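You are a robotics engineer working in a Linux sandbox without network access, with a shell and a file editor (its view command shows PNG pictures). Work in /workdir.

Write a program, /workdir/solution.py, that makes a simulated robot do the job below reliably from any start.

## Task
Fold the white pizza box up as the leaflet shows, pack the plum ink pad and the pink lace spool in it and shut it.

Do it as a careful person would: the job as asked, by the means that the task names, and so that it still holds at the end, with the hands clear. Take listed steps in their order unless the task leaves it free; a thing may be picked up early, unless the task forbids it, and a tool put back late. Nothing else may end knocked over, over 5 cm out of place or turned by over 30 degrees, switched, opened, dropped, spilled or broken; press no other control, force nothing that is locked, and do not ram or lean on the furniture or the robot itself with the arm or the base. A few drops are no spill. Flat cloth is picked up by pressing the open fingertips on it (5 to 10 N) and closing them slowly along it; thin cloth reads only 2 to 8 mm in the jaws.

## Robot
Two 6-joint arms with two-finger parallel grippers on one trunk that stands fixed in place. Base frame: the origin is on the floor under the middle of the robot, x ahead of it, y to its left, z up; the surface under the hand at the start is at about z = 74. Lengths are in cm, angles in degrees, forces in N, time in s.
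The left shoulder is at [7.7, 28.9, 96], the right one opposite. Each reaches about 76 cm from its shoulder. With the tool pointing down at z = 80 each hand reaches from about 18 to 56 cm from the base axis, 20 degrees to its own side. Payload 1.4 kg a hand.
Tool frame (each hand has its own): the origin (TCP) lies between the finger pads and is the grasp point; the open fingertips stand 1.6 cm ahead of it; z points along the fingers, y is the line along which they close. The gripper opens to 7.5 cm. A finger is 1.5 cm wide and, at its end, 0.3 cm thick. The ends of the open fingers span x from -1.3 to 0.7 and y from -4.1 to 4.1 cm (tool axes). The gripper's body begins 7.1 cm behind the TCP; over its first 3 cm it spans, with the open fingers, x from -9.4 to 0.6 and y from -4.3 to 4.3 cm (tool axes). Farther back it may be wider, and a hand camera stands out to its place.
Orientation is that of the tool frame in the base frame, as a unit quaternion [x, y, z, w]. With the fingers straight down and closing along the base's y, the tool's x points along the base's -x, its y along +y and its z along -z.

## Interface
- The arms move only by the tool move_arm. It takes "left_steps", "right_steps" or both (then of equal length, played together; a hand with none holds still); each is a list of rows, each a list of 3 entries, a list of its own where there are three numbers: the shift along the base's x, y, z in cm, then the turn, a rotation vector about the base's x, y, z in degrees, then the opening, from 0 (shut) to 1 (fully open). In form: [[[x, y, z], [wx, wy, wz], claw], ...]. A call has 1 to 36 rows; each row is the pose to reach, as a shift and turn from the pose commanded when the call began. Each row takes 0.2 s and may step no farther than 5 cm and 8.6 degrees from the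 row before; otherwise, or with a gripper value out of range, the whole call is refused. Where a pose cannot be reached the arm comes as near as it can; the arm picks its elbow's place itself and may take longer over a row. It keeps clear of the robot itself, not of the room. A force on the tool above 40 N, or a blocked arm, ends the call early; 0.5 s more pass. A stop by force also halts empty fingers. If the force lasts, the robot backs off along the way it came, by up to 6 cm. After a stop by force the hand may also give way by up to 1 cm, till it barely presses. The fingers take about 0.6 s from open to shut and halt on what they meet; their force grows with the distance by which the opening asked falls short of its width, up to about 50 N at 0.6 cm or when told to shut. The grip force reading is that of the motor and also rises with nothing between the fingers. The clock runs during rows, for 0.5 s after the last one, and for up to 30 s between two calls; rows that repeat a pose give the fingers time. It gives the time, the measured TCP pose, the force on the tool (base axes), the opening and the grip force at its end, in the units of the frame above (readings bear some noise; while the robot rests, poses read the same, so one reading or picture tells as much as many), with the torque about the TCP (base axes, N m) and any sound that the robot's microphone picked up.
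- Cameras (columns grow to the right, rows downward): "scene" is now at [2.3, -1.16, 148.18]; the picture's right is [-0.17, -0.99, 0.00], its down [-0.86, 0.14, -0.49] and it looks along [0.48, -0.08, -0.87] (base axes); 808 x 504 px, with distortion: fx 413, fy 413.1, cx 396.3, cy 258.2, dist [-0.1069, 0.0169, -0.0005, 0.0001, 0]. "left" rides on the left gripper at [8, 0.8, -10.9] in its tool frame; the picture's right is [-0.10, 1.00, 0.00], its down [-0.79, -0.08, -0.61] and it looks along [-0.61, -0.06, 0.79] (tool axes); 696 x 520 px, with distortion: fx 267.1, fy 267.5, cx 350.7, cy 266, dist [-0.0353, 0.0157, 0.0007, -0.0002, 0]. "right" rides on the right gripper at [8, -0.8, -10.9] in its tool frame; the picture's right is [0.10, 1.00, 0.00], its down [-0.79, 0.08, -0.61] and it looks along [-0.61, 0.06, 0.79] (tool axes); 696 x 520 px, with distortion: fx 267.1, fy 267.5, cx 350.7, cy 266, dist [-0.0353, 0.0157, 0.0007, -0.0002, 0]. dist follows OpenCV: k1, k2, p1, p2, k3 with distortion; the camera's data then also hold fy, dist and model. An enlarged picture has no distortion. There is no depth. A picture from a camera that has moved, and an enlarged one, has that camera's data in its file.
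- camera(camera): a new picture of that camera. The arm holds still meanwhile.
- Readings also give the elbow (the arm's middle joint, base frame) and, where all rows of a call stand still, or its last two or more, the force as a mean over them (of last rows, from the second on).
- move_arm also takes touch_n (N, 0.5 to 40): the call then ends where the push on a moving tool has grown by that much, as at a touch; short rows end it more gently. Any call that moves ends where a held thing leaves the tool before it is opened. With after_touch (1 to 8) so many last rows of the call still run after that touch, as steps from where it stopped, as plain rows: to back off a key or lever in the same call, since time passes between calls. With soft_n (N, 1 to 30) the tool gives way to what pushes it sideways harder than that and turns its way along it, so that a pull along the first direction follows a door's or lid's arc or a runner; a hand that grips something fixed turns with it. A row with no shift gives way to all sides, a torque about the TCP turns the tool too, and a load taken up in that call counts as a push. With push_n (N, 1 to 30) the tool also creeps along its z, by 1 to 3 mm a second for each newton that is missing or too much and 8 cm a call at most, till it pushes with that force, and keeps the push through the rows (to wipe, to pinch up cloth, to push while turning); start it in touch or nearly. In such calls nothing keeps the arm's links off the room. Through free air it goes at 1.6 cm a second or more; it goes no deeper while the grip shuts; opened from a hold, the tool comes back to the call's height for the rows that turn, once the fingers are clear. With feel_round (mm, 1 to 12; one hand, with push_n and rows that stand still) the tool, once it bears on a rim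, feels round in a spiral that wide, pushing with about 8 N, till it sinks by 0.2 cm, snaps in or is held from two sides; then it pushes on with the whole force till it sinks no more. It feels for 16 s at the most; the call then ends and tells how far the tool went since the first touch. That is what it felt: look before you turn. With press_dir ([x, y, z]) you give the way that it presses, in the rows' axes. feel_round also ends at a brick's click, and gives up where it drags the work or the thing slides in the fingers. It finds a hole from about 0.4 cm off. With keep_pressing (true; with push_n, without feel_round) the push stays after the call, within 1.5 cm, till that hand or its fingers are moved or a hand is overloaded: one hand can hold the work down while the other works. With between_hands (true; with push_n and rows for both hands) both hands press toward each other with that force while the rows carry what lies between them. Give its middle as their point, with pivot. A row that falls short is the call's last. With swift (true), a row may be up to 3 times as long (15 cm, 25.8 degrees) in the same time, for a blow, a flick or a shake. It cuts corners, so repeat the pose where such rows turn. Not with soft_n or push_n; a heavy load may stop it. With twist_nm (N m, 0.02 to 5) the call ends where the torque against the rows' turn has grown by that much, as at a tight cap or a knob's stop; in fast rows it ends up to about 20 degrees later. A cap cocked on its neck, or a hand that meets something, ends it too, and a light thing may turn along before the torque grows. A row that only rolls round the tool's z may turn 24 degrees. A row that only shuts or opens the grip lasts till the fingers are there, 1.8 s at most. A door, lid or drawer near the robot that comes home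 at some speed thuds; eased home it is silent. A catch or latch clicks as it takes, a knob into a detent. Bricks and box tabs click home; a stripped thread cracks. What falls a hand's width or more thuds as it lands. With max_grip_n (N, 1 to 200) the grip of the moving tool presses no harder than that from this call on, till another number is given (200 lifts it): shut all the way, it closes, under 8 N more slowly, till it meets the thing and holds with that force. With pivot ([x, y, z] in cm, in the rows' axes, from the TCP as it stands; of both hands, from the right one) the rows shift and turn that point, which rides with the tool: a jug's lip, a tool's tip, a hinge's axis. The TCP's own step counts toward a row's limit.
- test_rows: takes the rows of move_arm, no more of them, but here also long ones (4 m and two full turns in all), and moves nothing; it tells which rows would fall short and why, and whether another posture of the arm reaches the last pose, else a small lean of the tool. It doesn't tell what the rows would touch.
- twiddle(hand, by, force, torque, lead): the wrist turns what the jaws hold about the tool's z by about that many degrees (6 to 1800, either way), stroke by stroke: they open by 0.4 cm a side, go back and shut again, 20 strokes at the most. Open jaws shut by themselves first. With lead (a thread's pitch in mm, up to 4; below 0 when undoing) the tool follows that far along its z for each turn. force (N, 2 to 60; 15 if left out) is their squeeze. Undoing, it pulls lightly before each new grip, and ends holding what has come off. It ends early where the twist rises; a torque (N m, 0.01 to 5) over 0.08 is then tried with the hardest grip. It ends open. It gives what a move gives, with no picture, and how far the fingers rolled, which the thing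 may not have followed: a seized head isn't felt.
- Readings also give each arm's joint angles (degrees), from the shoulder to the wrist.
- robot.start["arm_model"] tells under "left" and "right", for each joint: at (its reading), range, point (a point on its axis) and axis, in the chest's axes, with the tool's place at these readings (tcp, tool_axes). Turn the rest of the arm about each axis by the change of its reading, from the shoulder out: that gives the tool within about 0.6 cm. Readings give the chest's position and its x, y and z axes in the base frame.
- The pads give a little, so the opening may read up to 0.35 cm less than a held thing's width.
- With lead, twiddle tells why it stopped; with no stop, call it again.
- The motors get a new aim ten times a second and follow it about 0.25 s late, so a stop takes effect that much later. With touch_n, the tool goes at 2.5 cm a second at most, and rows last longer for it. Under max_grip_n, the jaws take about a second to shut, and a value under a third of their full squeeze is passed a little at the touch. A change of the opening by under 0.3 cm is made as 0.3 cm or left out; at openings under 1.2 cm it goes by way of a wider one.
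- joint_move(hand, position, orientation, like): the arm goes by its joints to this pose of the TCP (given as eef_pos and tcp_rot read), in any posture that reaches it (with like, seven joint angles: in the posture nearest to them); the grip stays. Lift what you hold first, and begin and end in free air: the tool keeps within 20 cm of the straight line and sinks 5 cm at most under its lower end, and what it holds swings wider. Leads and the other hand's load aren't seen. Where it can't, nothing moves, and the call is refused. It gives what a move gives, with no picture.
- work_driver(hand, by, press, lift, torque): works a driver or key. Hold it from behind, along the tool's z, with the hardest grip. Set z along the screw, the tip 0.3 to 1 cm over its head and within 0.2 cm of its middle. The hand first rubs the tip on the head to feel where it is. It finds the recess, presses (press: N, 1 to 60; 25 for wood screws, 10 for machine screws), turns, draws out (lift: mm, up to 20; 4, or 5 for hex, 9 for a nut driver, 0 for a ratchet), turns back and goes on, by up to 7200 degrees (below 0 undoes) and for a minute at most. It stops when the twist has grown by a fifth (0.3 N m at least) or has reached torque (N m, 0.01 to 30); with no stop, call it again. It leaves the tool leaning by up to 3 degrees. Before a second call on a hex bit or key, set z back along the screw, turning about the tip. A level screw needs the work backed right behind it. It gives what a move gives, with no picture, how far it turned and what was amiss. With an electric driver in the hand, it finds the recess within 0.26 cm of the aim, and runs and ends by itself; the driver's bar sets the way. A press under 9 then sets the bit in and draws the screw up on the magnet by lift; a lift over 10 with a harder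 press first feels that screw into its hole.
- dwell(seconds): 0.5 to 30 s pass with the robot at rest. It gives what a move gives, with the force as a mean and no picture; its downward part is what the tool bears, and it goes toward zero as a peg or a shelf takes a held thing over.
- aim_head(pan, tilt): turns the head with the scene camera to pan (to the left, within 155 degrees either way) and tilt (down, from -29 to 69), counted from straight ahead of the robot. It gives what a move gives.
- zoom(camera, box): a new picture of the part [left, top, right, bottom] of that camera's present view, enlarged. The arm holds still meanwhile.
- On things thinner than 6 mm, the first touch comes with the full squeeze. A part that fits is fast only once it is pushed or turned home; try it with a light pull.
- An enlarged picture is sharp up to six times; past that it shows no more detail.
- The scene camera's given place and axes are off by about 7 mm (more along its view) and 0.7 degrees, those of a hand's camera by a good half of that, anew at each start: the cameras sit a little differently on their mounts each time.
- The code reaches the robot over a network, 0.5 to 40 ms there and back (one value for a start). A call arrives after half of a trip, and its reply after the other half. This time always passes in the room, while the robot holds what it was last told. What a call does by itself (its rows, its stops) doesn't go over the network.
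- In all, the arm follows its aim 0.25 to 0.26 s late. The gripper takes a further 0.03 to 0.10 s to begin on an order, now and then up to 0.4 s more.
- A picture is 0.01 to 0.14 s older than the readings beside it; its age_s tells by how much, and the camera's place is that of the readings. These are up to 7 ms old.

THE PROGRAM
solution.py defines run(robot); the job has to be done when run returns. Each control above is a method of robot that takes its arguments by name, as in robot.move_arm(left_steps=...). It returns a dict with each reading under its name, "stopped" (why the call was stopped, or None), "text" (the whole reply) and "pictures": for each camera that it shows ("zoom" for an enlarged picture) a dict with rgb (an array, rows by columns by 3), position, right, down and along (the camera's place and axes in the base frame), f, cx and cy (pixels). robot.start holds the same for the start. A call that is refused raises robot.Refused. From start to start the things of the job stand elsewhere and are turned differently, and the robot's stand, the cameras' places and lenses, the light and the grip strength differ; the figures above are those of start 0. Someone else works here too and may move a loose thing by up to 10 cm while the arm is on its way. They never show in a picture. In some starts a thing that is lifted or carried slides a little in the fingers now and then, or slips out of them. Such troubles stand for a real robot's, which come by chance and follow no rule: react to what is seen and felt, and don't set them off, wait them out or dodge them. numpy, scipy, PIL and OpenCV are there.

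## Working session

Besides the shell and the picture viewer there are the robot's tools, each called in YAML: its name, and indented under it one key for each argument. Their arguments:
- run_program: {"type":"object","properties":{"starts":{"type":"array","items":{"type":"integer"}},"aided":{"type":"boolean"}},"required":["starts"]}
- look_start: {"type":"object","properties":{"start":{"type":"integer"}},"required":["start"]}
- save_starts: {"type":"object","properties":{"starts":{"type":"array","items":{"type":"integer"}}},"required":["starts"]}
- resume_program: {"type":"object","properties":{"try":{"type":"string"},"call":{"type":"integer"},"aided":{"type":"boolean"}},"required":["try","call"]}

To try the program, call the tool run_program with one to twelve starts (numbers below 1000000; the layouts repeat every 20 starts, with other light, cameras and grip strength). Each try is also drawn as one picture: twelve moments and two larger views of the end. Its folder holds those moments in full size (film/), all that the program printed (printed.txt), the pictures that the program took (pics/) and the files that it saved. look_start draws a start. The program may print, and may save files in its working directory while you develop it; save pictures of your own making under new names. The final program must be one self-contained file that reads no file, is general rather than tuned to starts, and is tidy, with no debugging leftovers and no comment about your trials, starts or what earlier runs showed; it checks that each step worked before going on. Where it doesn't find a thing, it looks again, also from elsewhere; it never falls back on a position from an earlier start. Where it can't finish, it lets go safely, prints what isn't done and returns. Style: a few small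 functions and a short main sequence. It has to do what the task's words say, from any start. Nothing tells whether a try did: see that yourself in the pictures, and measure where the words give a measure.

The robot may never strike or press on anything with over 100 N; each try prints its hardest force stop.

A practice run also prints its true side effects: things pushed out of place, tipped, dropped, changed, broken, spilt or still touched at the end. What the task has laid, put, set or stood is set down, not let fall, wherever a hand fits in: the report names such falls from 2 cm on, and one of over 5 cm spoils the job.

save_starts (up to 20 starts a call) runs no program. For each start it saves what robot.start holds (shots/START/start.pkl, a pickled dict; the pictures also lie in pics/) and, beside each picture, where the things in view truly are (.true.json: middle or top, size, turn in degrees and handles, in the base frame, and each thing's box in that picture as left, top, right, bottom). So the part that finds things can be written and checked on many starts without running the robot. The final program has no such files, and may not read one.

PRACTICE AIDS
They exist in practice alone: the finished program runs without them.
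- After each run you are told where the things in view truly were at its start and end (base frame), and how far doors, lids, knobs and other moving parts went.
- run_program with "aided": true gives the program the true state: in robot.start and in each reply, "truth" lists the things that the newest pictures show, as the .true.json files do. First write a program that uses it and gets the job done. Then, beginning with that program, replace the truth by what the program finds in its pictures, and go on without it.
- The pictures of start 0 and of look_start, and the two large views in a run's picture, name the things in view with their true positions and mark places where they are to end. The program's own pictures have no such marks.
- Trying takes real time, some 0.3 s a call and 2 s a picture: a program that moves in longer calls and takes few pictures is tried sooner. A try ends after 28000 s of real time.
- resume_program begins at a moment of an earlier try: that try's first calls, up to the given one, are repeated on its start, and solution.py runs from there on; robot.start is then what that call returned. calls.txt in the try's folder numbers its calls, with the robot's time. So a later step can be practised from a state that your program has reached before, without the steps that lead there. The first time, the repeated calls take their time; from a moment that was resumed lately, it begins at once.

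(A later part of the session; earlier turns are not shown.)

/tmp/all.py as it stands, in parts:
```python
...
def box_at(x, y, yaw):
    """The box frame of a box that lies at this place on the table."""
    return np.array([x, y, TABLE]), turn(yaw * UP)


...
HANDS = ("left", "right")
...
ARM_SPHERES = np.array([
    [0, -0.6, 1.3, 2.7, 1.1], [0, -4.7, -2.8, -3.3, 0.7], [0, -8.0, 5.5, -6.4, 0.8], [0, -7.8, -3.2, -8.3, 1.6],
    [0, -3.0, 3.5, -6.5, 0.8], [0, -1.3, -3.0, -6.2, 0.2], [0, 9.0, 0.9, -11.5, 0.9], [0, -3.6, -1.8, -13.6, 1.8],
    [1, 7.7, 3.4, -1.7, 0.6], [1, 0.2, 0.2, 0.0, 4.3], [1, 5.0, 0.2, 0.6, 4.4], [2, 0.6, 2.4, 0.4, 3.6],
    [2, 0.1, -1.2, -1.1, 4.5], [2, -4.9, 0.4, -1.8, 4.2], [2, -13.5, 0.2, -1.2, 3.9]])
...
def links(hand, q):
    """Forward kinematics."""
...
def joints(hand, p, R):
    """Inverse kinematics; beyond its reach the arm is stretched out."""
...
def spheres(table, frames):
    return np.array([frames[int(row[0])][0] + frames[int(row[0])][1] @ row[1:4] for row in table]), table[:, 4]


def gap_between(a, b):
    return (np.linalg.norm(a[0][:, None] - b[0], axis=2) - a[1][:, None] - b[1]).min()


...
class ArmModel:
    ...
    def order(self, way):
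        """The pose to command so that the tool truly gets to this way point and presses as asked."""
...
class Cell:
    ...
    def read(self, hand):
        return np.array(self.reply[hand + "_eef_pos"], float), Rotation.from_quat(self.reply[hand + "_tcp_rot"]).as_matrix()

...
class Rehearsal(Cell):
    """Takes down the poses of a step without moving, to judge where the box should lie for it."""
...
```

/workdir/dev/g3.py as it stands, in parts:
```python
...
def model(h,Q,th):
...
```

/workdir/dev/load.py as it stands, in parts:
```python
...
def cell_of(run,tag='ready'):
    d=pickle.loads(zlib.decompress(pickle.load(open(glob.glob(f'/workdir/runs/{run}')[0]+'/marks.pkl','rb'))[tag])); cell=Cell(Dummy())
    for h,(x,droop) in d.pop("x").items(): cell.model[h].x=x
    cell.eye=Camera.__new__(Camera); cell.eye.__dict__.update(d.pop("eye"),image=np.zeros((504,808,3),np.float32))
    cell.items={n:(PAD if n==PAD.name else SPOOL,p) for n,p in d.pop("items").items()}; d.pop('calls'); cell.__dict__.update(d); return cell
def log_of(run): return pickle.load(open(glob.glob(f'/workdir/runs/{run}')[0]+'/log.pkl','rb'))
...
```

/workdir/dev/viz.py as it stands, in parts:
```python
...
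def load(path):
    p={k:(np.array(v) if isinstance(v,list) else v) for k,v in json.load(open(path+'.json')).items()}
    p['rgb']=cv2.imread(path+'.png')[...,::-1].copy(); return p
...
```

```bash
cd /workdir && python3 - <<'E'
exec(open('/workdir/dev/load.py').read())
log,_=log_of('084_start26')
for n,c,w,aim,r in log:
    if n in (131,132,160):
        print(n,[l for l in r['text'].split('\n') if 'out of reach' in l])
        rd={h:(np.array(r[h+'_eef_pos']),Rotation.from_quat(r[h+'_tcp_rot']).as_matrix()) for h in HANDS}
        for h in HANDS: print(h,r[h+'_joint angles'],joints(h,*rd[h]).round(0),rd[h][0],aim[h][0])
        for nm,P in (('read',rd),('aimR',{'left':rd['left'],'right':aim['right']})):
            S={h:spheres(ARM_SPHERES,links(h,joints(h,*P[h])).frames) for h in HANDS}
            a,b=S['left'],S['right']; D=np.linalg.norm(a[0][:,None]-b[0],axis=2)-a[1][:,None]-b[1]
            i,j=np.unravel_index(D.argmin(),D.shape); print(nm,D.min().round(2),i,j,a[0][i],b[0][j])
c=cell_of('084_start26','move the pink lace spool out of the way'); print(c.model['left'].x,c.model['right'].x)
c.box=box_at(44.1,15.1,8.2); r=Rehearsal(c,partial(crease_side,s=-1,attempt=0))
for stg in r.stages:
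    if len(stg)==2:
        S={h:spheres(ARM_SPHERES,links(h,joints(h,*c.model[h].order(stg[h]))).frames) for h in HANDS}
        print(c.model['left'].order(stg['left'])[0],round(gap_between(S['left'],S['right']),1))
E
```

```text
131 ['left hand out of reach, approached as far as the arm can: row 18 (row 18: the arm would meet the other arm; short by 1.2 cm and 0.0 degrees)']
left [15.6, 33.8, 0.0, 79.9, 48.0, 53.5, -62.4] [ 16.  34.  80.  48.  53. -62.] [49.32 10.9  91.03] [49.14 11.76 75.53]
right [53.2, 48.7, 0.0, 88.7, 23.0, 80.3, -44.5] [ 53.  49.  89.  23.  80. -44.] [35.    8.37 75.53] [34.75  7.09 74.38]
read 5.96 1 10 [46.6   9.14 96.54] [35.72 10.06 94.76]
aimR 6.28 1 10 [46.6   9.14 96.54] [35.64  9.65 93.5 ]
132 ['right hand out of reach, approached as far as the arm can: row 1 (row 1: the arm would meet the other arm; short by 1.9 cm and 3.0 degrees)']
left [15.6, 33.8, 0.0, 79.9, 48.0, 53.5, -62.4] [ 16.  34.  80.  48.  53. -62.] [49.32 10.89 91.03] [49.32 10.9  91.03]
right [53.2, 48.7, 0.0, 88.7, 23.0, 80.3, -44.5] [ 53.  49.  89.  23.  80. -44.] [35.    8.37 75.53] [34.75  7.09 74.38]
read 5.96 1 10 [46.6   9.13 96.54] [35.72 10.06 94.76]
aimR 6.28 1 10 [46.6   9.13 96.54] [35.64  9.65 93.5 ]
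160 ['left hand out of reach, approached as far as the arm can: row 16 (row 16: the arm would meet the other arm; short by 0.7 cm and 0.0 degrees)']
left [15.4, 33.2, 0.0, 85.3, 42.6, 53.7, -55.6] [ 15.  33.  85.  43.  54. -56.] [48.43 11.1  89.12] [47.23 11.83 75.56]
right [52.3, 46.1, 0.0, 93.3, 21.9, 78.1, -50.6] [ 52.  46.  93.  22.  78. -51.] [34.46  6.98 75.57] [34.34  5.86 74.47]
read 5.69 1 10 [46.25  9.16 94.81] [35.49  8.45 94.71]
aimR 5.79 1 10 [46.25  9.16 94.81] [35.5   8.06 93.53]
[ 2.85  0.59 -0.66 -0.22 -1.12 -0.28 -0.01  0.26  5.74 -0.65  2.04  0.39  0.57  0.77 -0.63 -0.04 -0.27  0.01 -0.46 -0.19 -0.31] [-0.91  0.54  0.03  0.36 -1.19  0.31  0.51 -0.07 -3.03  0.97 -0.2   0.24  0.55  0.74 -0.74 -0.09 -0.25 -0.27  0.09 -0.14  0.22]
[55.86 11.9  84.71] 10.9
[55.84 11.9  77.69] 9.9
[55.84 11.9  76.68] 9.5
[54.84 12.39 75.93] 9.3
[50.66 11.95 75.56] 8.5
[49.16 11.82 75.56] 8.4
[49.95 11.32 77.94] 8.0
[49.41 11.31 81.49] 7.0
[48.45 11.31 84.44] 6.4
[46.99 11.24 87.47] 4.8
[45.   11.09 90.42] 3.3
[43.39 10.95 92.24] 2.8
[47.74 10.58 93.24] 5.7
[51.87 11.25 89.06] 8.4
[55.51 11.85 87.33] 11.2
[55.5  11.86 93.33] 12.8
```

```bash
cd /workdir && python3 - <<'E'
exec(open('/workdir/dev/load.py').read())
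import glob
fs=sorted(glob.glob('runs/084_start26/pics/*.png'),key=lambda s:int(s.split('/')[-1].split('_')[0]))
k=[i for i,f in enumerate(fs) if 'zoom' in f]
print([f.split('/')[-1] for f in fs[28:45]])
E
```

```text
['066_right.png', '068_right.png', '071_right.png', '073_right.png', '076_right.png', '078_right.png', '081_right.png', '084_zoom.png', '085_zoom.png', '086_zoom.png', '087_left.png', '088_zoom.png', '089_right.png', '092_zoom.png', '093_zoom.png', '094_left.png', '095_zoom.png']
```

```bash
cd /workdir && ls && wc -l src/*.py && cat src/a_geometry.py
```

```text
dev
pics
runs
shots
solution.py
src
start0
  247 src/a_geometry.py
  279 src/b_seeing.py
  270 src/c_cell.py
   76 src/d_survey.py
  397 src/e_folding.py
  124 src/f_packing.py
  129 src/g_main.py
 1522 total
"""Folds a flat pizza box blank, packs an ink pad and a lace spool in it and shuts it.

Lengths are in cm, angles in degrees, forces in N. The box frame has its origin under the middle
of the box's floor, u away from the robot, v toward the front wall (the robot's left) and w up.
"""
import copy
import math
import re
from collections import namedtuple
from contextlib import suppress
from functools import partial

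import cv2
import numpy as np
from scipy.ndimage import map_coordinates
from scipy.optimize import least_squares, minimize
from scipy.spatial.transform import Rotation

TABLE = 74.0
CARD = 0.28
X, Y, UP = np.eye(3)


class Unfinished(Exception):
    """A step of the job cannot be done."""


# ---------------------------------------------------------------- geometry

def cs(angle):
    return math.cos(math.radians(angle)), math.sin(math.radians(angle))


def unit(vector):
    return np.asarray(vector, float) / np.linalg.norm(vector)


def turn(vector):
    """Rotation matrix of a rotation vector in degrees."""
    return cv2.Rodrigues(np.radians(np.asarray(vector, float)))[0]


def turn_of(R):
    skew = np.array([R[2, 1] - R[1, 2], R[0, 2] - R[2, 0], R[1, 0] - R[0, 1]]) / 2
    sine = math.hypot(*skew)
    return skew * math.degrees(math.atan2(sine, (np.trace(R) - 1) / 2)) / max(sine, 1e-12)


def box_at(x, y, yaw):
    """The box frame of a box that lies at this place on the table."""
    return np.array([x, y, TABLE]), turn(yaw * UP)


def place_of(box):
    return np.array([box[0][0], box[0][1], math.degrees(math.atan2(box[1][1, 0], box[1][0, 0]))])


def cut_pattern():
    """The blank's panels: name -> (parent, point on the crease, crease axis, outline lying flat)."""
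    def mirrored(half):
        return half + [(-u, v) for u, v in half[::-1]]

    panels = {
        "floor": (None, (0, 0), X, mirrored([(8.65, -7.9), (8.65, 7.9)])),
        "front": ("floor", (0, 7.9), X, mirrored([(8.75, 7.9), (8.75, 12.72)])),
        "top": ("front", (0, 12.72), X, mirrored([(8.38, 12.72), (8.35, 13.4)])),
        "inner": ("top", (0, 13.4), X, mirrored([(8.35, 13.4), (8.08, 17.95), (6.5, 17.95), (6.3, 18.25),
                                                 (3.2, 18.25), (3.0, 17.95)])),
        "back": ("floor", (0, -7.9), -X, mirrored([(8.65, -12.7), (8.65, -7.9)])),
        "lid": ("back", (0, -12.7), -X, mirrored([(8.22, -27.47), (8.22, -12.7)])),
        "flap": ("lid", (0, -27.5), -X, mirrored([(6.55, -31.38), (7.7, -27.5)])),
    }
    wall = [(8.65, -7.58), (13.45, -7.58), (13.45, 7.58), (8.65, 7.58)]
    front_ear = [(8.95, 7.58), (13.25, 7.58), (13.25, 11.6), (12.3, 13.53), (8.95, 13.53)]
    back_ear = [(8.95, -13.03), (12.27, -13.03), (13.25, -11.1), (13.25, -7.58), (8.95, -7.58)]
    wing = [(8.22, -26.62), (12.15, -25.2), (12.15, -17.6), (11.0, -15.4), (9.8, -14.0), (8.9, -13.4), (8.22, -13.3)]
    for s, side in SIDE.items():
        for name, parent, point, axis, outline in (
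                (side, "floor", (s * 8.65, 0), -s * Y, wall),
                (side + " front ear", side, (0, 7.58), X, front_ear),
                (side + " back ear", side, (0, -7.58), -X, back_ear),
                (side + " wing", "lid", (s * 8.2, 0), -s * Y, wing)):
            panels[name] = (parent, point, axis, [(s * u, v) for u, v in outline][::s])
    return panels


SIDE = {1: "far", -1: "near"}
PANELS = cut_pattern()


def folded(angles):
    """Rotation and shift that take each flat panel to its place in the box frame."""
    placed = {None: (np.eye(3), CARD / 2 * UP)}
    for name, (parent, point, axis, _) in PANELS.items():
        R, p = turn(axis * angles.get(name, 0.0)), np.array([*point, 0.0])
        placed[name] = (placed[parent][0] @ R, placed[parent][0] @ (p - R @ p) + placed[parent][1])
    del placed[None]
    return placed


def corners(box, angles):
    points = [np.array(PANELS[name][3]) @ R[:, :2].T + t for name, (R, t) in folded(angles).items()]
    return np.vstack(points) @ box[1].T + box[0]


# ---------------------------------------------------------------- the arms

HANDS = ("left", "right")
SIGN = {"left": 1, "right": -1}
OTHER = {"left": "right", "right": "left"}
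DOWN = np.diag([-1.0, 1.0, -1.0])
LIMITS = np.array([[-148, 173], [-88, 118], [22, 169], [-88, 88], [2, 178], [-118, 118]], float)
WRIST_TO_TCP = np.array([4.4, 0.0, 16.63])
TIP = np.array([0.62, 0.0, 1.52])                    # a fingertip's corner on the camera's side
HEEL = np.array([-1.0, 0.0, 1.52])                   # its other corner
PALM = np.array([-9.4, 0.0, -6.0])                   # the edge of the plate that the fingers stand on
SERVO = np.array([330, 345, 360, 14, 12, 10])        # N m / rad; this give shows in the readings
FLEX = np.array([1600, 2100, 1100, 105, 115, 100])   # N m / rad; this give does not
OPEN = 7.5

# Spheres (frame, x, y, z, radius); the frames are the tool's, the wrist's and the forearm's.
ARM_SPHERES = np.array([
    [0, -0.6, 1.3, 2.7, 1.1], [0, -4.7, -2.8, -3.3, 0.7], [0, -8.0, 5.5, -6.4, 0.8], [0, -7.8, -3.2, -8.3, 1.6],
    [0, -3.0, 3.5, -6.5, 0.8], [0, -1.3, -3.0, -6.2, 0.2], [0, 9.0, 0.9, -11.5, 0.9], [0, -3.6, -1.8, -13.6, 1.8],
    [1, 7.7, 3.4, -1.7, 0.6], [1, 0.2, 0.2, 0.0, 4.3], [1, 5.0, 0.2, 0.6, 4.4], [2, 0.6, 2.4, 0.4, 3.6],
    [2, 0.1, -1.2, -1.1, 4.5], [2, -4.9, 0.4, -1.8, 4.2], [2, -13.5, 0.2, -1.2, 3.9]])
HAND_SPHERES = np.array([
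    [0, -0.6, 0.4, -0.4, 2.1], [0, 0.2, -1.3, -3.5, 1.2], [0, -7.3, -0.2, -5.6, 3.0], [0, -7.8, -2.7, -8.1, 2.3],
    [0, -0.7, 3.3, -7.0, 1.8], [0, 0.1, -3.0, -6.7, 1.3], [0, 8.7, 0.8, -12.0, 2.0], [0, -4.4, -0.2, -11.5, 3.3],
    [0, -5.1, 0.1, -14.9, 3.6], [1, 0.1, -0.3, 0.6, 4.0], [2, 0.0, 0.0, 0.0, 4.0]])
FINGER_SPHERES = np.array([[0, 0, 0, 1.0, 0.5], [0, -1.2, 0.3, -1.5, 1.3], [0, -1, 0.9, -4.5, 1.6], [0, -7, 0.9, -4.5, 1.6]])
TRUNK_CORNER = np.array([15.8, 85.6])                # x and z of the trunk's front top edge

Links = namedtuple("Links", "p R frames points axes")


def links(hand, q):
    """Forward kinematics."""
    s = SIGN[hand]
    foot, base = np.array([6, 30 * s, 96.0]), turn(-s * q[0] * UP)
    fore, pitch = base @ turn((q[1] + q[2] - 90) * Y), base @ turn((q[1] + q[2] + q[3] - 180) * Y)
    shoulder = foot + 2 * base[:, 0]
    elbow = shoulder + base @ turn(q[1] * Y) @ [0, 0, 26.4]
    knuckle = elbow + fore @ [24.5, 0, 6.0]
    wrist = knuckle - 7.4 * pitch[:, 2]
    yawed = pitch @ turn(s * (q[4] - 90) * X)
    R = yawed @ turn(s * q[5] * UP) @ DOWN
    p = wrist + R @ WRIST_TO_TCP
    return Links(p, R, ((p, R), (wrist, pitch), (knuckle, fore)), (foot, shoulder, elbow, knuckle, wrist, wrist),
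                 (-s * UP, base[:, 1], base[:, 1], base[:, 1], s * pitch[:, 0], s * yawed[:, 2]))


def joints(hand, p, R):
    """Inverse kinematics; beyond its reach the arm is stretched out."""
    s = SIGN[hand]
    w = p - R @ WRIST_TO_TCP - [6, 30 * s, 96]
    heading = math.degrees(math.atan2(w[1], w[0]))
    M = turn(-heading * UP) @ R @ DOWN
    pitch = math.atan2(M[0, 2], M[2, 2])
    r, z = math.hypot(w[0], w[1]) - 2 + 7.4 * math.sin(pitch), w[2] + 7.4 * math.cos(pitch)
    upper, lower = 26.4, math.hypot(24.5, 6)
    d = min(max(math.hypot(r, z), 2.0), upper + lower - 1e-6)
    shoulder = math.atan2(r, z) - math.acos((upper**2 + d**2 - lower**2) / (2 * upper * d))
    elbow = math.pi - math.acos((upper**2 + lower**2 - d**2) / (2 * upper * lower)) + math.atan2(6, 24.5)
    return np.degrees([-s * math.radians(heading), shoulder, elbow, pitch + math.pi - shoulder - elbow,
                       math.pi / 2 - s * math.asin(np.clip(M[1, 2], -1, 1)), s * math.atan2(M[1, 0], M[1, 1])])


def torques(hand, q, tip, force):
    """Joint torques that press the tool's point tip on something with this force."""
    arm = links(hand, q)
    return np.cross(arm.axes, arm.p + arm.R @ tip - np.array(arm.points)) @ force / 100


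def spheres(table, frames):
    return np.array([frames[int(row[0])][0] + frames[int(row[0])][1] @ row[1:4] for row in table]), table[:, 4]


def gap_between(a, b):
    return (np.linalg.norm(a[0][:, None] - b[0], axis=2) - a[1][:, None] - b[1]).min()


def attitude(azimuth, lean=0.0, tilt=0.0):
    """Tool pointing down with its camera toward azimuth, leaning that way and tilted sideways."""
    return turn(azimuth * UP) @ turn(tilt * X) @ turn(lean * Y) @ np.diag([1.0, -1.0, -1.0])


def facing(azimuth, lean, tilt, toward):
    """Attitude with the gripper's body tilted toward a direction, and the finger on that side."""
    finger = int(np.sign(attitude(azimuth)[:, 1] @ toward))
    return attitude(azimuth, lean, finger * tilt), finger


class ArmModel:
    """Where the tool and its camera truly are, for a pose as the motors read it.

    The parameters are the foot's shift (3) and lean (2), the joints' offsets (6) and sag (4)
    and the camera's shift (3) and turn (3) on its mount.
    """
    MEAN = np.r_[np.zeros(4), -1.2, np.zeros(6), 0.25, 0.55, 0.9, -0.5, np.zeros(6)]
    SPREAD = np.r_[2, 2, 2, 0.7, 0.9, 2, 2, 2, 4, 3, 3, 0.15, 0.2, 0.2, 0.3, 0.35, 0.35, 0.35, 0.4, 0.4, 0.4]

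    def __init__(self, hand):
        self.hand, self.x = hand, self.MEAN.copy()

    def tool(self, q, x=None):
        x = self.x if x is None else x
        wrist = -cs(q[1] + q[2] + q[3] - 180)[1]
        elbow = 0.7 * cs(q[1] + q[2] - 104)[0] + 0.3 * wrist
        sag = x[11:15] * [cs(q[1])[1] + elbow, elbow, wrist, cs(q[4] - 90)[1]]
        arm = links(self.hand, q + x[5:11] + np.r_[0, sag, 0])
        foot, lean = np.array([6, 30 * SIGN[self.hand], 92.0]), turn([x[3], x[4], 0])
        return foot + x[:3] + lean @ (arm.p - foot), lean @ arm.R

    def order(self, way):
        """The pose to command so that the tool truly gets to this way point and presses as asked."""
        p, R = way.p, way.R
        for _ in range(3):
            got_p, got_R = self.tool(joints(self.hand, p, R))
            p, R = p + way.p - got_p, way.R @ got_R.T @ R
        q = joints(self.hand, p, R)
        give = np.degrees(torques(self.hand, q, way.tip, way.force) * (1 / SERVO + 1 / FLEX)) if way.force.any() else 0
        return links(self.hand, q + give)[:2]

    def mounted(self, cam, read, tool, x):
        p, R = read[1].T @ (cam.p - read[0]) + x[15:18], turn(x[18:]) @ read[1].T @ cam.R
        return cam.at(tool[0] + tool[1] @ p, tool[1] @ R)

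    def camera(self, cam, read):
        return self.mounted(cam, read, self.tool(joints(self.hand, *read)), self.x)

    def learn(self, fingertips, views):
        """Fits the model to sights of the hand's own fingertips and of the flat blank."""
        def residuals(z):
            x = self.MEAN + z * self.SPREAD
            out = [z]
            for cam, read, points, pixels in fingertips:
                out.append((self.mounted(cam, read, (np.zeros(3), np.eye(3)), x).pixels(points) - pixels).ravel() / 0.5)
            for cam, read, q, seen, centre, weight in views:
                now = self.mounted(cam, read, self.tool(q, x), x)
                R = now.R @ seen.R.T
                out.append(weight @ np.r_[now.p - centre - R @ (seen.p - centre), turn_of(R)])
            return np.concatenate(out)

        result = least_squares(residuals, (self.x - self.MEAN) / self.SPREAD, loss="soft_l1", f_scale=2.5, max_nfev=8)
        self.x = self.MEAN + result.x * self.SPREAD
        return result.fun[len(self.x):]
```

```bash
cd /workdir && cat src/b_seeing.py
```

```text
# ---------------------------------------------------------------- seeing

class Camera:
    """A picture, with the place and the lens that it was taken through."""

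    def __init__(self, picture):
        self.image = cv2.GaussianBlur(picture["rgb"].astype(np.float32), (0, 0), 0.8) + 1
        self.p = np.array(picture["position"], float)
        left, _, right = np.linalg.svd(np.column_stack([picture[axis] for axis in ("right", "down", "along")]))
        self.R = left @ right
        self.f = np.array([picture["f"], picture.get("fy", picture["f"])], float)
        self.c = np.array([picture["cx"], picture["cy"]], float)
        self.dist = np.array(picture.get("dist", np.zeros(5)), float)

    def at(self, p, R):
        other = copy.copy(self)
        other.p, other.R = p, R
        return other

    def nudged(self, x, centre):
        R = turn(x[3:])
        return self.at(centre + R @ (self.p - centre) + x[:3], R @ self.R)

    def pixels(self, points):
        d = (np.asarray(points) - self.p) @ self.R
        xy = d[..., :2] / np.maximum(d[..., 2:], 0.1)
        r2 = np.minimum((xy**2).sum(-1, keepdims=True), 4.0)
        k1, k2, p1, p2 = self.dist[:4]
        skew = 2 * xy[..., :1] * xy[..., 1:] * [p1, p2] + (r2 + 2 * xy**2) * [p2, p1]
        return self.c + self.f * (xy * (1 + k1 * r2 + k2 * r2**2) + skew)

    def on_level(self, pixels, z):
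        K = np.array([[self.f[0], 0, self.c[0]], [0, self.f[1], self.c[1]], [0, 0, 1]])
        xy = cv2.undistortPoints(np.array(pixels, float).reshape(-1, 1, 2), K, self.dist).reshape(-1, 2)
        rays = np.column_stack([xy, np.ones(len(xy))]) @ self.R.T
        return self.p + rays * ((z - self.p[2]) / rays[:, 2:])

    def whiteness(self):
        return 2 * self.image[..., 2] / (self.image[..., 0] + self.image[..., 1])

    def dark(self, share):
        brightness = self.image.max(2)
        return (brightness < share * np.percentile(brightness[::4, ::4], 90)).astype(np.uint8)

    def from_above(self, image):
        """The image laid on the table, in the cells of GRID."""
        return cv2.remap(image, self.pixels(GRID).astype(np.float32), None, cv2.INTER_LINEAR)


CELL = 0.5
GRID = np.dstack([*np.meshgrid(np.arange(10, 90, CELL), np.arange(-65, 65, CELL), indexing="ij"), np.full((160, 260), TABLE)])


def sample(image, pixels):
    return map_coordinates(image, [pixels[..., 1], pixels[..., 0]], order=1, cval=np.nan)


def fill(canvas, polygons, value):
    for polygon in np.clip(polygons, -2000, 4000):
        cv2.fillPoly(canvas, [np.round(16 * polygon).astype(np.int32)], value, shift=4)
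    return canvas


def climb(score, x, directions, steps):
    """Pattern search for the greatest score."""
    best = score(x)
    for step in steps:
        for _ in range(10):
            before = best
            for direction in directions:
                for trial in (x + step * direction, x - step * direction):
                    value = score(trial)
                    if value > best:
                        x, best = trial, value
                        break
            if best == before:
                break
    return x, best


def cut_edges(length, clear):
    """The blank's cut edges in short pieces: panel number, both ends and outward normal of each."""
    outlines = [np.array(panel[3], np.float32) for panel in PANELS.values()]
    pieces = []
    for number, outline in enumerate(outlines):
        for a, b in zip(outline, np.roll(outline, -1, 0)):
            normal = unit([(b - a)[1], (a - b)[0]])
            stops = np.linspace(a, b, int(np.linalg.norm(b - a) / length) + 1)
            for start, end in zip(stops, stops[1:]):
                beyond = [tuple(map(float, (start + end) / 2 + d * normal)) for d in clear]
                if all(cv2.pointPolygonTest(other, point, False) < 0 for other in outlines for point in beyond):
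                    pieces.append((number, [[*start, 0], [*end, 0]], [*normal, 0]))
    return [np.array(column) for column in zip(*pieces)]


CUT_PANEL, CUT_ENDS, CUT_NORMAL = cut_edges(0.9, (0.1, 0.35))
_, RIM_ENDS, RIM_NORMAL = cut_edges(0.5, (0.15, 0.5, 0.9))
FACES = np.array([[(u, v, 0) for u, v in (panel[3] + panel[3][-1:] * 12)[:12]] for panel in PANELS.values()])
SLOTS = np.array([[(s * u, v, CARD) for u, v in ((3, 7), (6.5, 7), (6.5, 7.5), (3, 7.5))] for s in SIDE])


def rim_of(box, angles):
    """Points along the card's cut edges."""
    R, t = (np.array(column)[CUT_PANEL] for column in zip(*folded(angles).values()))
    return ((CUT_ENDS[:, :1] @ R.transpose(0, 2, 1))[:, 0] + t) @ box[1].T + box[0]


def drawn(cam, box, angles, canvas):
    """Marks on the canvas where the camera would see level faces of the card (1), steep ones (2) and cut edges (4)."""
    cam = cam.at(box[1].T @ (cam.p - box[0]), box[1].T @ cam.R)
    R, t = (np.array(column) for column in zip(*folded(angles).values()))
    half = CARD / 2 * R[:, None, :, 2]
    faces = FACES @ R.transpose(0, 2, 1) + t[:, None]
    steep = R[:, 2, 2] * np.sign(((cam.p - t) * R[:, :, 2]).sum(1)) < 0.4
    for mark, panels in ((2, steep), (1, ~steep)):
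        fill(canvas, cam.pixels(np.vstack([(faces + half)[panels], (faces - half)[panels]])), mark)
    ends = CUT_ENDS @ R[CUT_PANEL].transpose(0, 2, 1) + t[CUT_PANEL, None]
    middle, eye = (ends.mean(1) - t[:, None]) @ R, (cam.p - t[:, None]) @ R
    share = middle[..., 2:] / (middle[..., 2:] - eye[..., 2:] + 1e-9)
    hit = (middle + share * (eye - middle))[..., :2]
    covered = (hit > FACES.min(1)[:, None, :2]) & (hit < FACES.max(1)[:, None, :2]) & (share > 0.003) & (share < 1)
    facing_eye = ((eye[CUT_PANEL, 0] - CUT_ENDS[:, 0]) * CUT_NORMAL).sum(1) > 0
    strips = np.hstack([ends + half[CUT_PANEL], (ends - half[CUT_PANEL])[:, ::-1]])
    shown = cam.pixels(np.vstack([strips[facing_eye & ~covered.all(2).any(0)], SLOTS]))
    return cv2.fillPoly(canvas, list(np.round(16 * np.clip(shown, -2000, 4000)).astype(np.int32)), 4, shift=4)


def hidden_by_robot(cam, arms):
    mask = cv2.dilate(cv2.morphologyEx(cam.dark(0.4), cv2.MORPH_OPEN, np.ones((7, 7))), np.ones((7, 7)))
    for arm in arms:
        for point in np.vstack([np.linspace(a, b, 12) for a, b in zip(arm.points[1:4], arm.points[2:5])]):
            depth = (point - cam.p) @ cam.R[:, 2]
            if depth > 10:
                cv2.circle(mask, tuple(map(int, cam.pixels(point))), int(7.5 * cam.f[0] / depth), 1, -1)
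    return mask > 0


def card_evidence(cam, hidden):
    """1 where the picture shows white card, -1 where it shows wood or a cut edge, 0 where unknown."""
    whiteness = cam.whiteness()
    near_grey = whiteness[~hidden & (whiteness > 0.7) & (whiteness < 1.15)][::7]
    level = np.percentile(near_grey, (20, 97)).mean()
    for _ in range(4):
        wood, card = np.median(near_grey[near_grey < level]), np.percentile(near_grey[near_grey >= level], 60)
        level = wood + 0.45 * (card - wood)
    return np.where(hidden, 0, np.clip((whiteness - level) / (0.25 * (card - wood)), -1, 1)).astype(np.float32)


def edge_evidence(cam):
    """Near 1 on thin brown lines, such as the card's cut edges."""
    lines = cv2.morphologyEx(cam.image[..., 0] / (cam.image[..., 2] + 8), cv2.MORPH_TOPHAT, np.ones((9, 9)))
    return cv2.GaussianBlur(np.clip((lines - 0.05) / 0.2, 0, 1), (0, 0), 1.2)


def flat_template(yaw, size=150):
    faces = (FACES @ turn(yaw * UP).T)[..., 1::-1]
    return fill(np.zeros((size, size), np.uint8), faces / CELL + size // 2, 1)


def find_blank(evidence):
    """The place of the flat blank in a view from above, and how well its shape fits there (up to 1)."""
    padded, found = cv2.copyMakeBorder(evidence, 75, 75, 75, 75, cv2.BORDER_CONSTANT, value=0), []
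    for yaw in range(-60, 61, 3):
        inside = flat_template(yaw)
        around = cv2.dilate(inside, np.ones((9, 9))) - inside
        template = (inside / inside.sum() - around / around.sum()).astype(np.float32) / 2
        _, best, _, (column, row) = cv2.minMaxLoc(cv2.matchTemplate(padded, template, cv2.TM_CCORR)[:-1, :-1])
        found.append((best, *GRID[row, column, :2], yaw))
    return np.array(max(found)[1:]), max(found)[0]


def fit_box(cam, faces, backdrop, place, angles, free):
    """Shifts the box and bends its free creases till its drawing agrees best with the picture."""
    def drawing(x, canvas):
        return drawn(cam, box_at(*x[:3]), {**angles, **dict(zip(free, x[3:]))}, canvas)

    def score(x, edge_weight):
        marks = drawing(x, backdrop.copy())
        agreement = [cv2.mean(image, marks & mark)[0] * cv2.countNonZero(marks & mark) for mark, image in gains.items()]
        return np.dot(agreement, (1, 1, edge_weight)) - 3 * np.minimum(abs(x - guess)[3:], 40).sum()

    def refined(x, edge_weights):
        for edge_weight in edge_weights:
            merit = partial(score, edge_weight=edge_weight)
            for bend in bends:
                trials = x + np.outer(np.arange(-150, 151, 3), bend)
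                x = max([x, *(trial for trial in trials if (lowest < trial[3:]).all() and trial[3:].max() < 125)], key=merit)
            x, best = climb(merit, x, shifts + [10 * bend for bend in bends], (0.3, 0.12, 0.05))
        return x, best

    guess = np.r_[place, [angles[name] for name in free]]
    gains = {1: faces, 2: np.maximum(faces, -0.15), 4: edge_evidence(cam) * (faces != 0)}   # steep faces take on the table's colour
    axes, lowest = np.eye(len(guess)), np.array([-75 if "ear" in name else -8 for name in free])
    shifts = [axes[0], axes[1], 4 * axes[2], 4 * axes[2] - 0.45 * axes[0]]
    bends = list(axes[3:]) + [axes[3 + i] - axes[3 + j] for i, a in enumerate(free) for j, b in enumerate(free) if PANELS[b][0] == a]
    shifted, _ = climb(partial(score, edge_weight=0), guess, shifts, (2, 0.7, 0.25))
    x, _ = max(refined(shifted, (0, 4, 9)), refined(guess, (4, 9)), key=lambda result: result[1])
    covered = faces[drawing(x, np.zeros_like(backdrop)) == 1]
    return x[:3], dict(zip(free, x[3:])), covered.sum() / (abs(covered).sum() + 1)


def fit_flat(cam, centre, box, reaches, cm, deg):
    """Moves the camera about centre till the flat blank's rim lies on the picture's edges.

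    Returns the camera, how firmly the picture holds it, and the number of rim points that fit.
    """
    points, normals = (RIM_ENDS.mean(1) + CARD * UP) @ box[1].T + box[0], RIM_NORMAL @ box[1].T
    dark = cv2.dilate(cam.dark(0.3), np.ones((5, 5))).astype(np.float32)
    x, prior = np.zeros(6), np.repeat([1 / cm, 1 / deg], 3) ** 2
    for reach in reaches:
        now = cam.nudged(x, centre)
        at = now.pixels(points)
        out = (now.pixels(points + 0.05 * np.cross(UP, normals)) - at)[:, ::-1] * [1, -1]
        out *= np.sign(((now.pixels(points + 0.05 * normals) - at) * out).sum(1))[:, None]
        out /= np.linalg.norm(out, axis=1, keepdims=True) + 1e-9
        line = at[:, None] + out[:, None] * np.arange(-reach, reach + 0.1, 0.25)[:, None]
        image, gap = (250 * cam.whiteness(), 2) if reach > 4 else (cam.image[..., 2], 1)
        step = np.nan_to_num(sample(image, line - gap * out[:, None]) - sample(image, line + gap * out[:, None]))
        step[sample(dark, line) > 0] = 0
        ok = (step.max(1) > 10) & ((points - now.p) @ now.R[:, 2] > 0.45 * np.linalg.norm(points - now.p, axis=1))
        found = line[np.arange(len(points)), step.argmax(1)][ok]

        def miss(y):
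            return ((cam.nudged(y, centre).pixels(points[ok]) - found) * out[ok]).sum(1)

        scale = max(0.5, reach / 4)
        for _ in range(4):
            r = miss(x)
            J = np.column_stack([(miss(x + 1e-3 * axis) - r) / 1e-3 for axis in np.eye(6)])
            weight = 1 / (1 + (r / scale) ** 2) / (4 * scale) ** 2
            firmness = J.T @ (J * weight[:, None])
            x = x - np.linalg.solve(firmness + np.diag(prior), J.T @ (weight * r) + prior * x)
    return cam.nudged(x, centre), firmness, int((abs(miss(x)) < 1).sum())


def finger_corners(cam, read, width):
    """The two fingertips' corners in the tool frame and in the hand camera's picture."""
    points, pixels = TIP + np.outer([-1, 1], (width / 2 + 0.12) * Y), []
    for x, y in (cam.pixels(read[0] + points @ read[1].T) - 20).astype(int):
        grey = cv2.resize(cam.image[y:y + 48, x:x + 40].mean(2), None, fx=6, fy=6, interpolation=cv2.INTER_CUBIC)
        _, labels = cv2.connectedComponents((grey < (np.percentile(grey, 3) + np.median(grey[:40])) / 2).astype(np.uint8))
        rows, columns = np.nonzero(labels == np.bincount(labels[-1], minlength=2)[1:].argmax() + 1)
        if not len(rows):
            return None
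        pixels.append([x + (columns[rows < rows.min() + 15].mean() + 0.5) / 6 - 0.5, y + rows.min() / 6 - 0.5])
    return points, np.array(pixels)


Item = namedtuple("Item", "name hand rim height width keep_off colour")
PAD = Item("plum ink pad", "left", np.array([(u * 2.4, v * 3.4, 0) for u in (-1, 1) for v in (-1, 1)]), 1.7, 5.0, 30.5,
           lambda r, g, b: (b > 1.35 * g) & (r > 1.15 * g) & (b > 0.95 * r))
SPOOL = Item("pink lace spool", "right", np.array([(*cs(a), 0) for a in range(0, 360, 20)]) * 2.7, 1.8, 5.4, 28.0,
             lambda r, g, b: (r > 1.3 * g) & (b > 0.86 * g) & (r > 1.12 * b))


def find_item(cam, item, near=None, level=TABLE):
    """The place (x, y, yaw) of an item that lies flat, from the patch of its colour; None if unseen."""
    def outline(x):
        rim = item.rim @ turn(x[2] * UP).T + [x[0], x[1], level]
        return cv2.convexHull(cam.pixels(np.vstack([rim, rim + item.height * UP])).astype(np.float32))

    def overlap(x):
        mine = outline(x)
        both = cv2.intersectConvexConvex(mine, patch)[0]
        return both / (cv2.contourArea(mine) + cv2.contourArea(patch) - both + 1e-6)

    mask = (item.colour(*cam.image.transpose(2, 0, 1)) & (cam.image.max(2) > 30)).astype(np.uint8)
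    mask = cv2.morphologyEx(cv2.morphologyEx(mask, cv2.MORPH_OPEN, np.ones((2, 2))), cv2.MORPH_CLOSE, np.ones((5, 5)))
    found = [(0.0, None)]
    for contour in cv2.findContours(mask, cv2.RETR_EXTERNAL, cv2.CHAIN_APPROX_SIMPLE)[0]:
        patch = cv2.convexHull(contour).astype(np.float32)
        x, y, _ = cam.on_level(patch.mean(0), level + item.height / 2)[0]
        if cv2.contourArea(patch) > 150 and (near is None or math.dist((x, y), near[:2]) < 14):
            start = max((np.array([x, y, yaw]) for yaw in range(-90, 90, 15)), key=overlap)
            found.append(climb(overlap, start, np.diag([1, 1, 15]), (0.5, 0.2, 0.08, 0.03))[::-1])
    fit, place = max(found, key=lambda pair: pair[0])
    return place if fit > 0.72 else None
```

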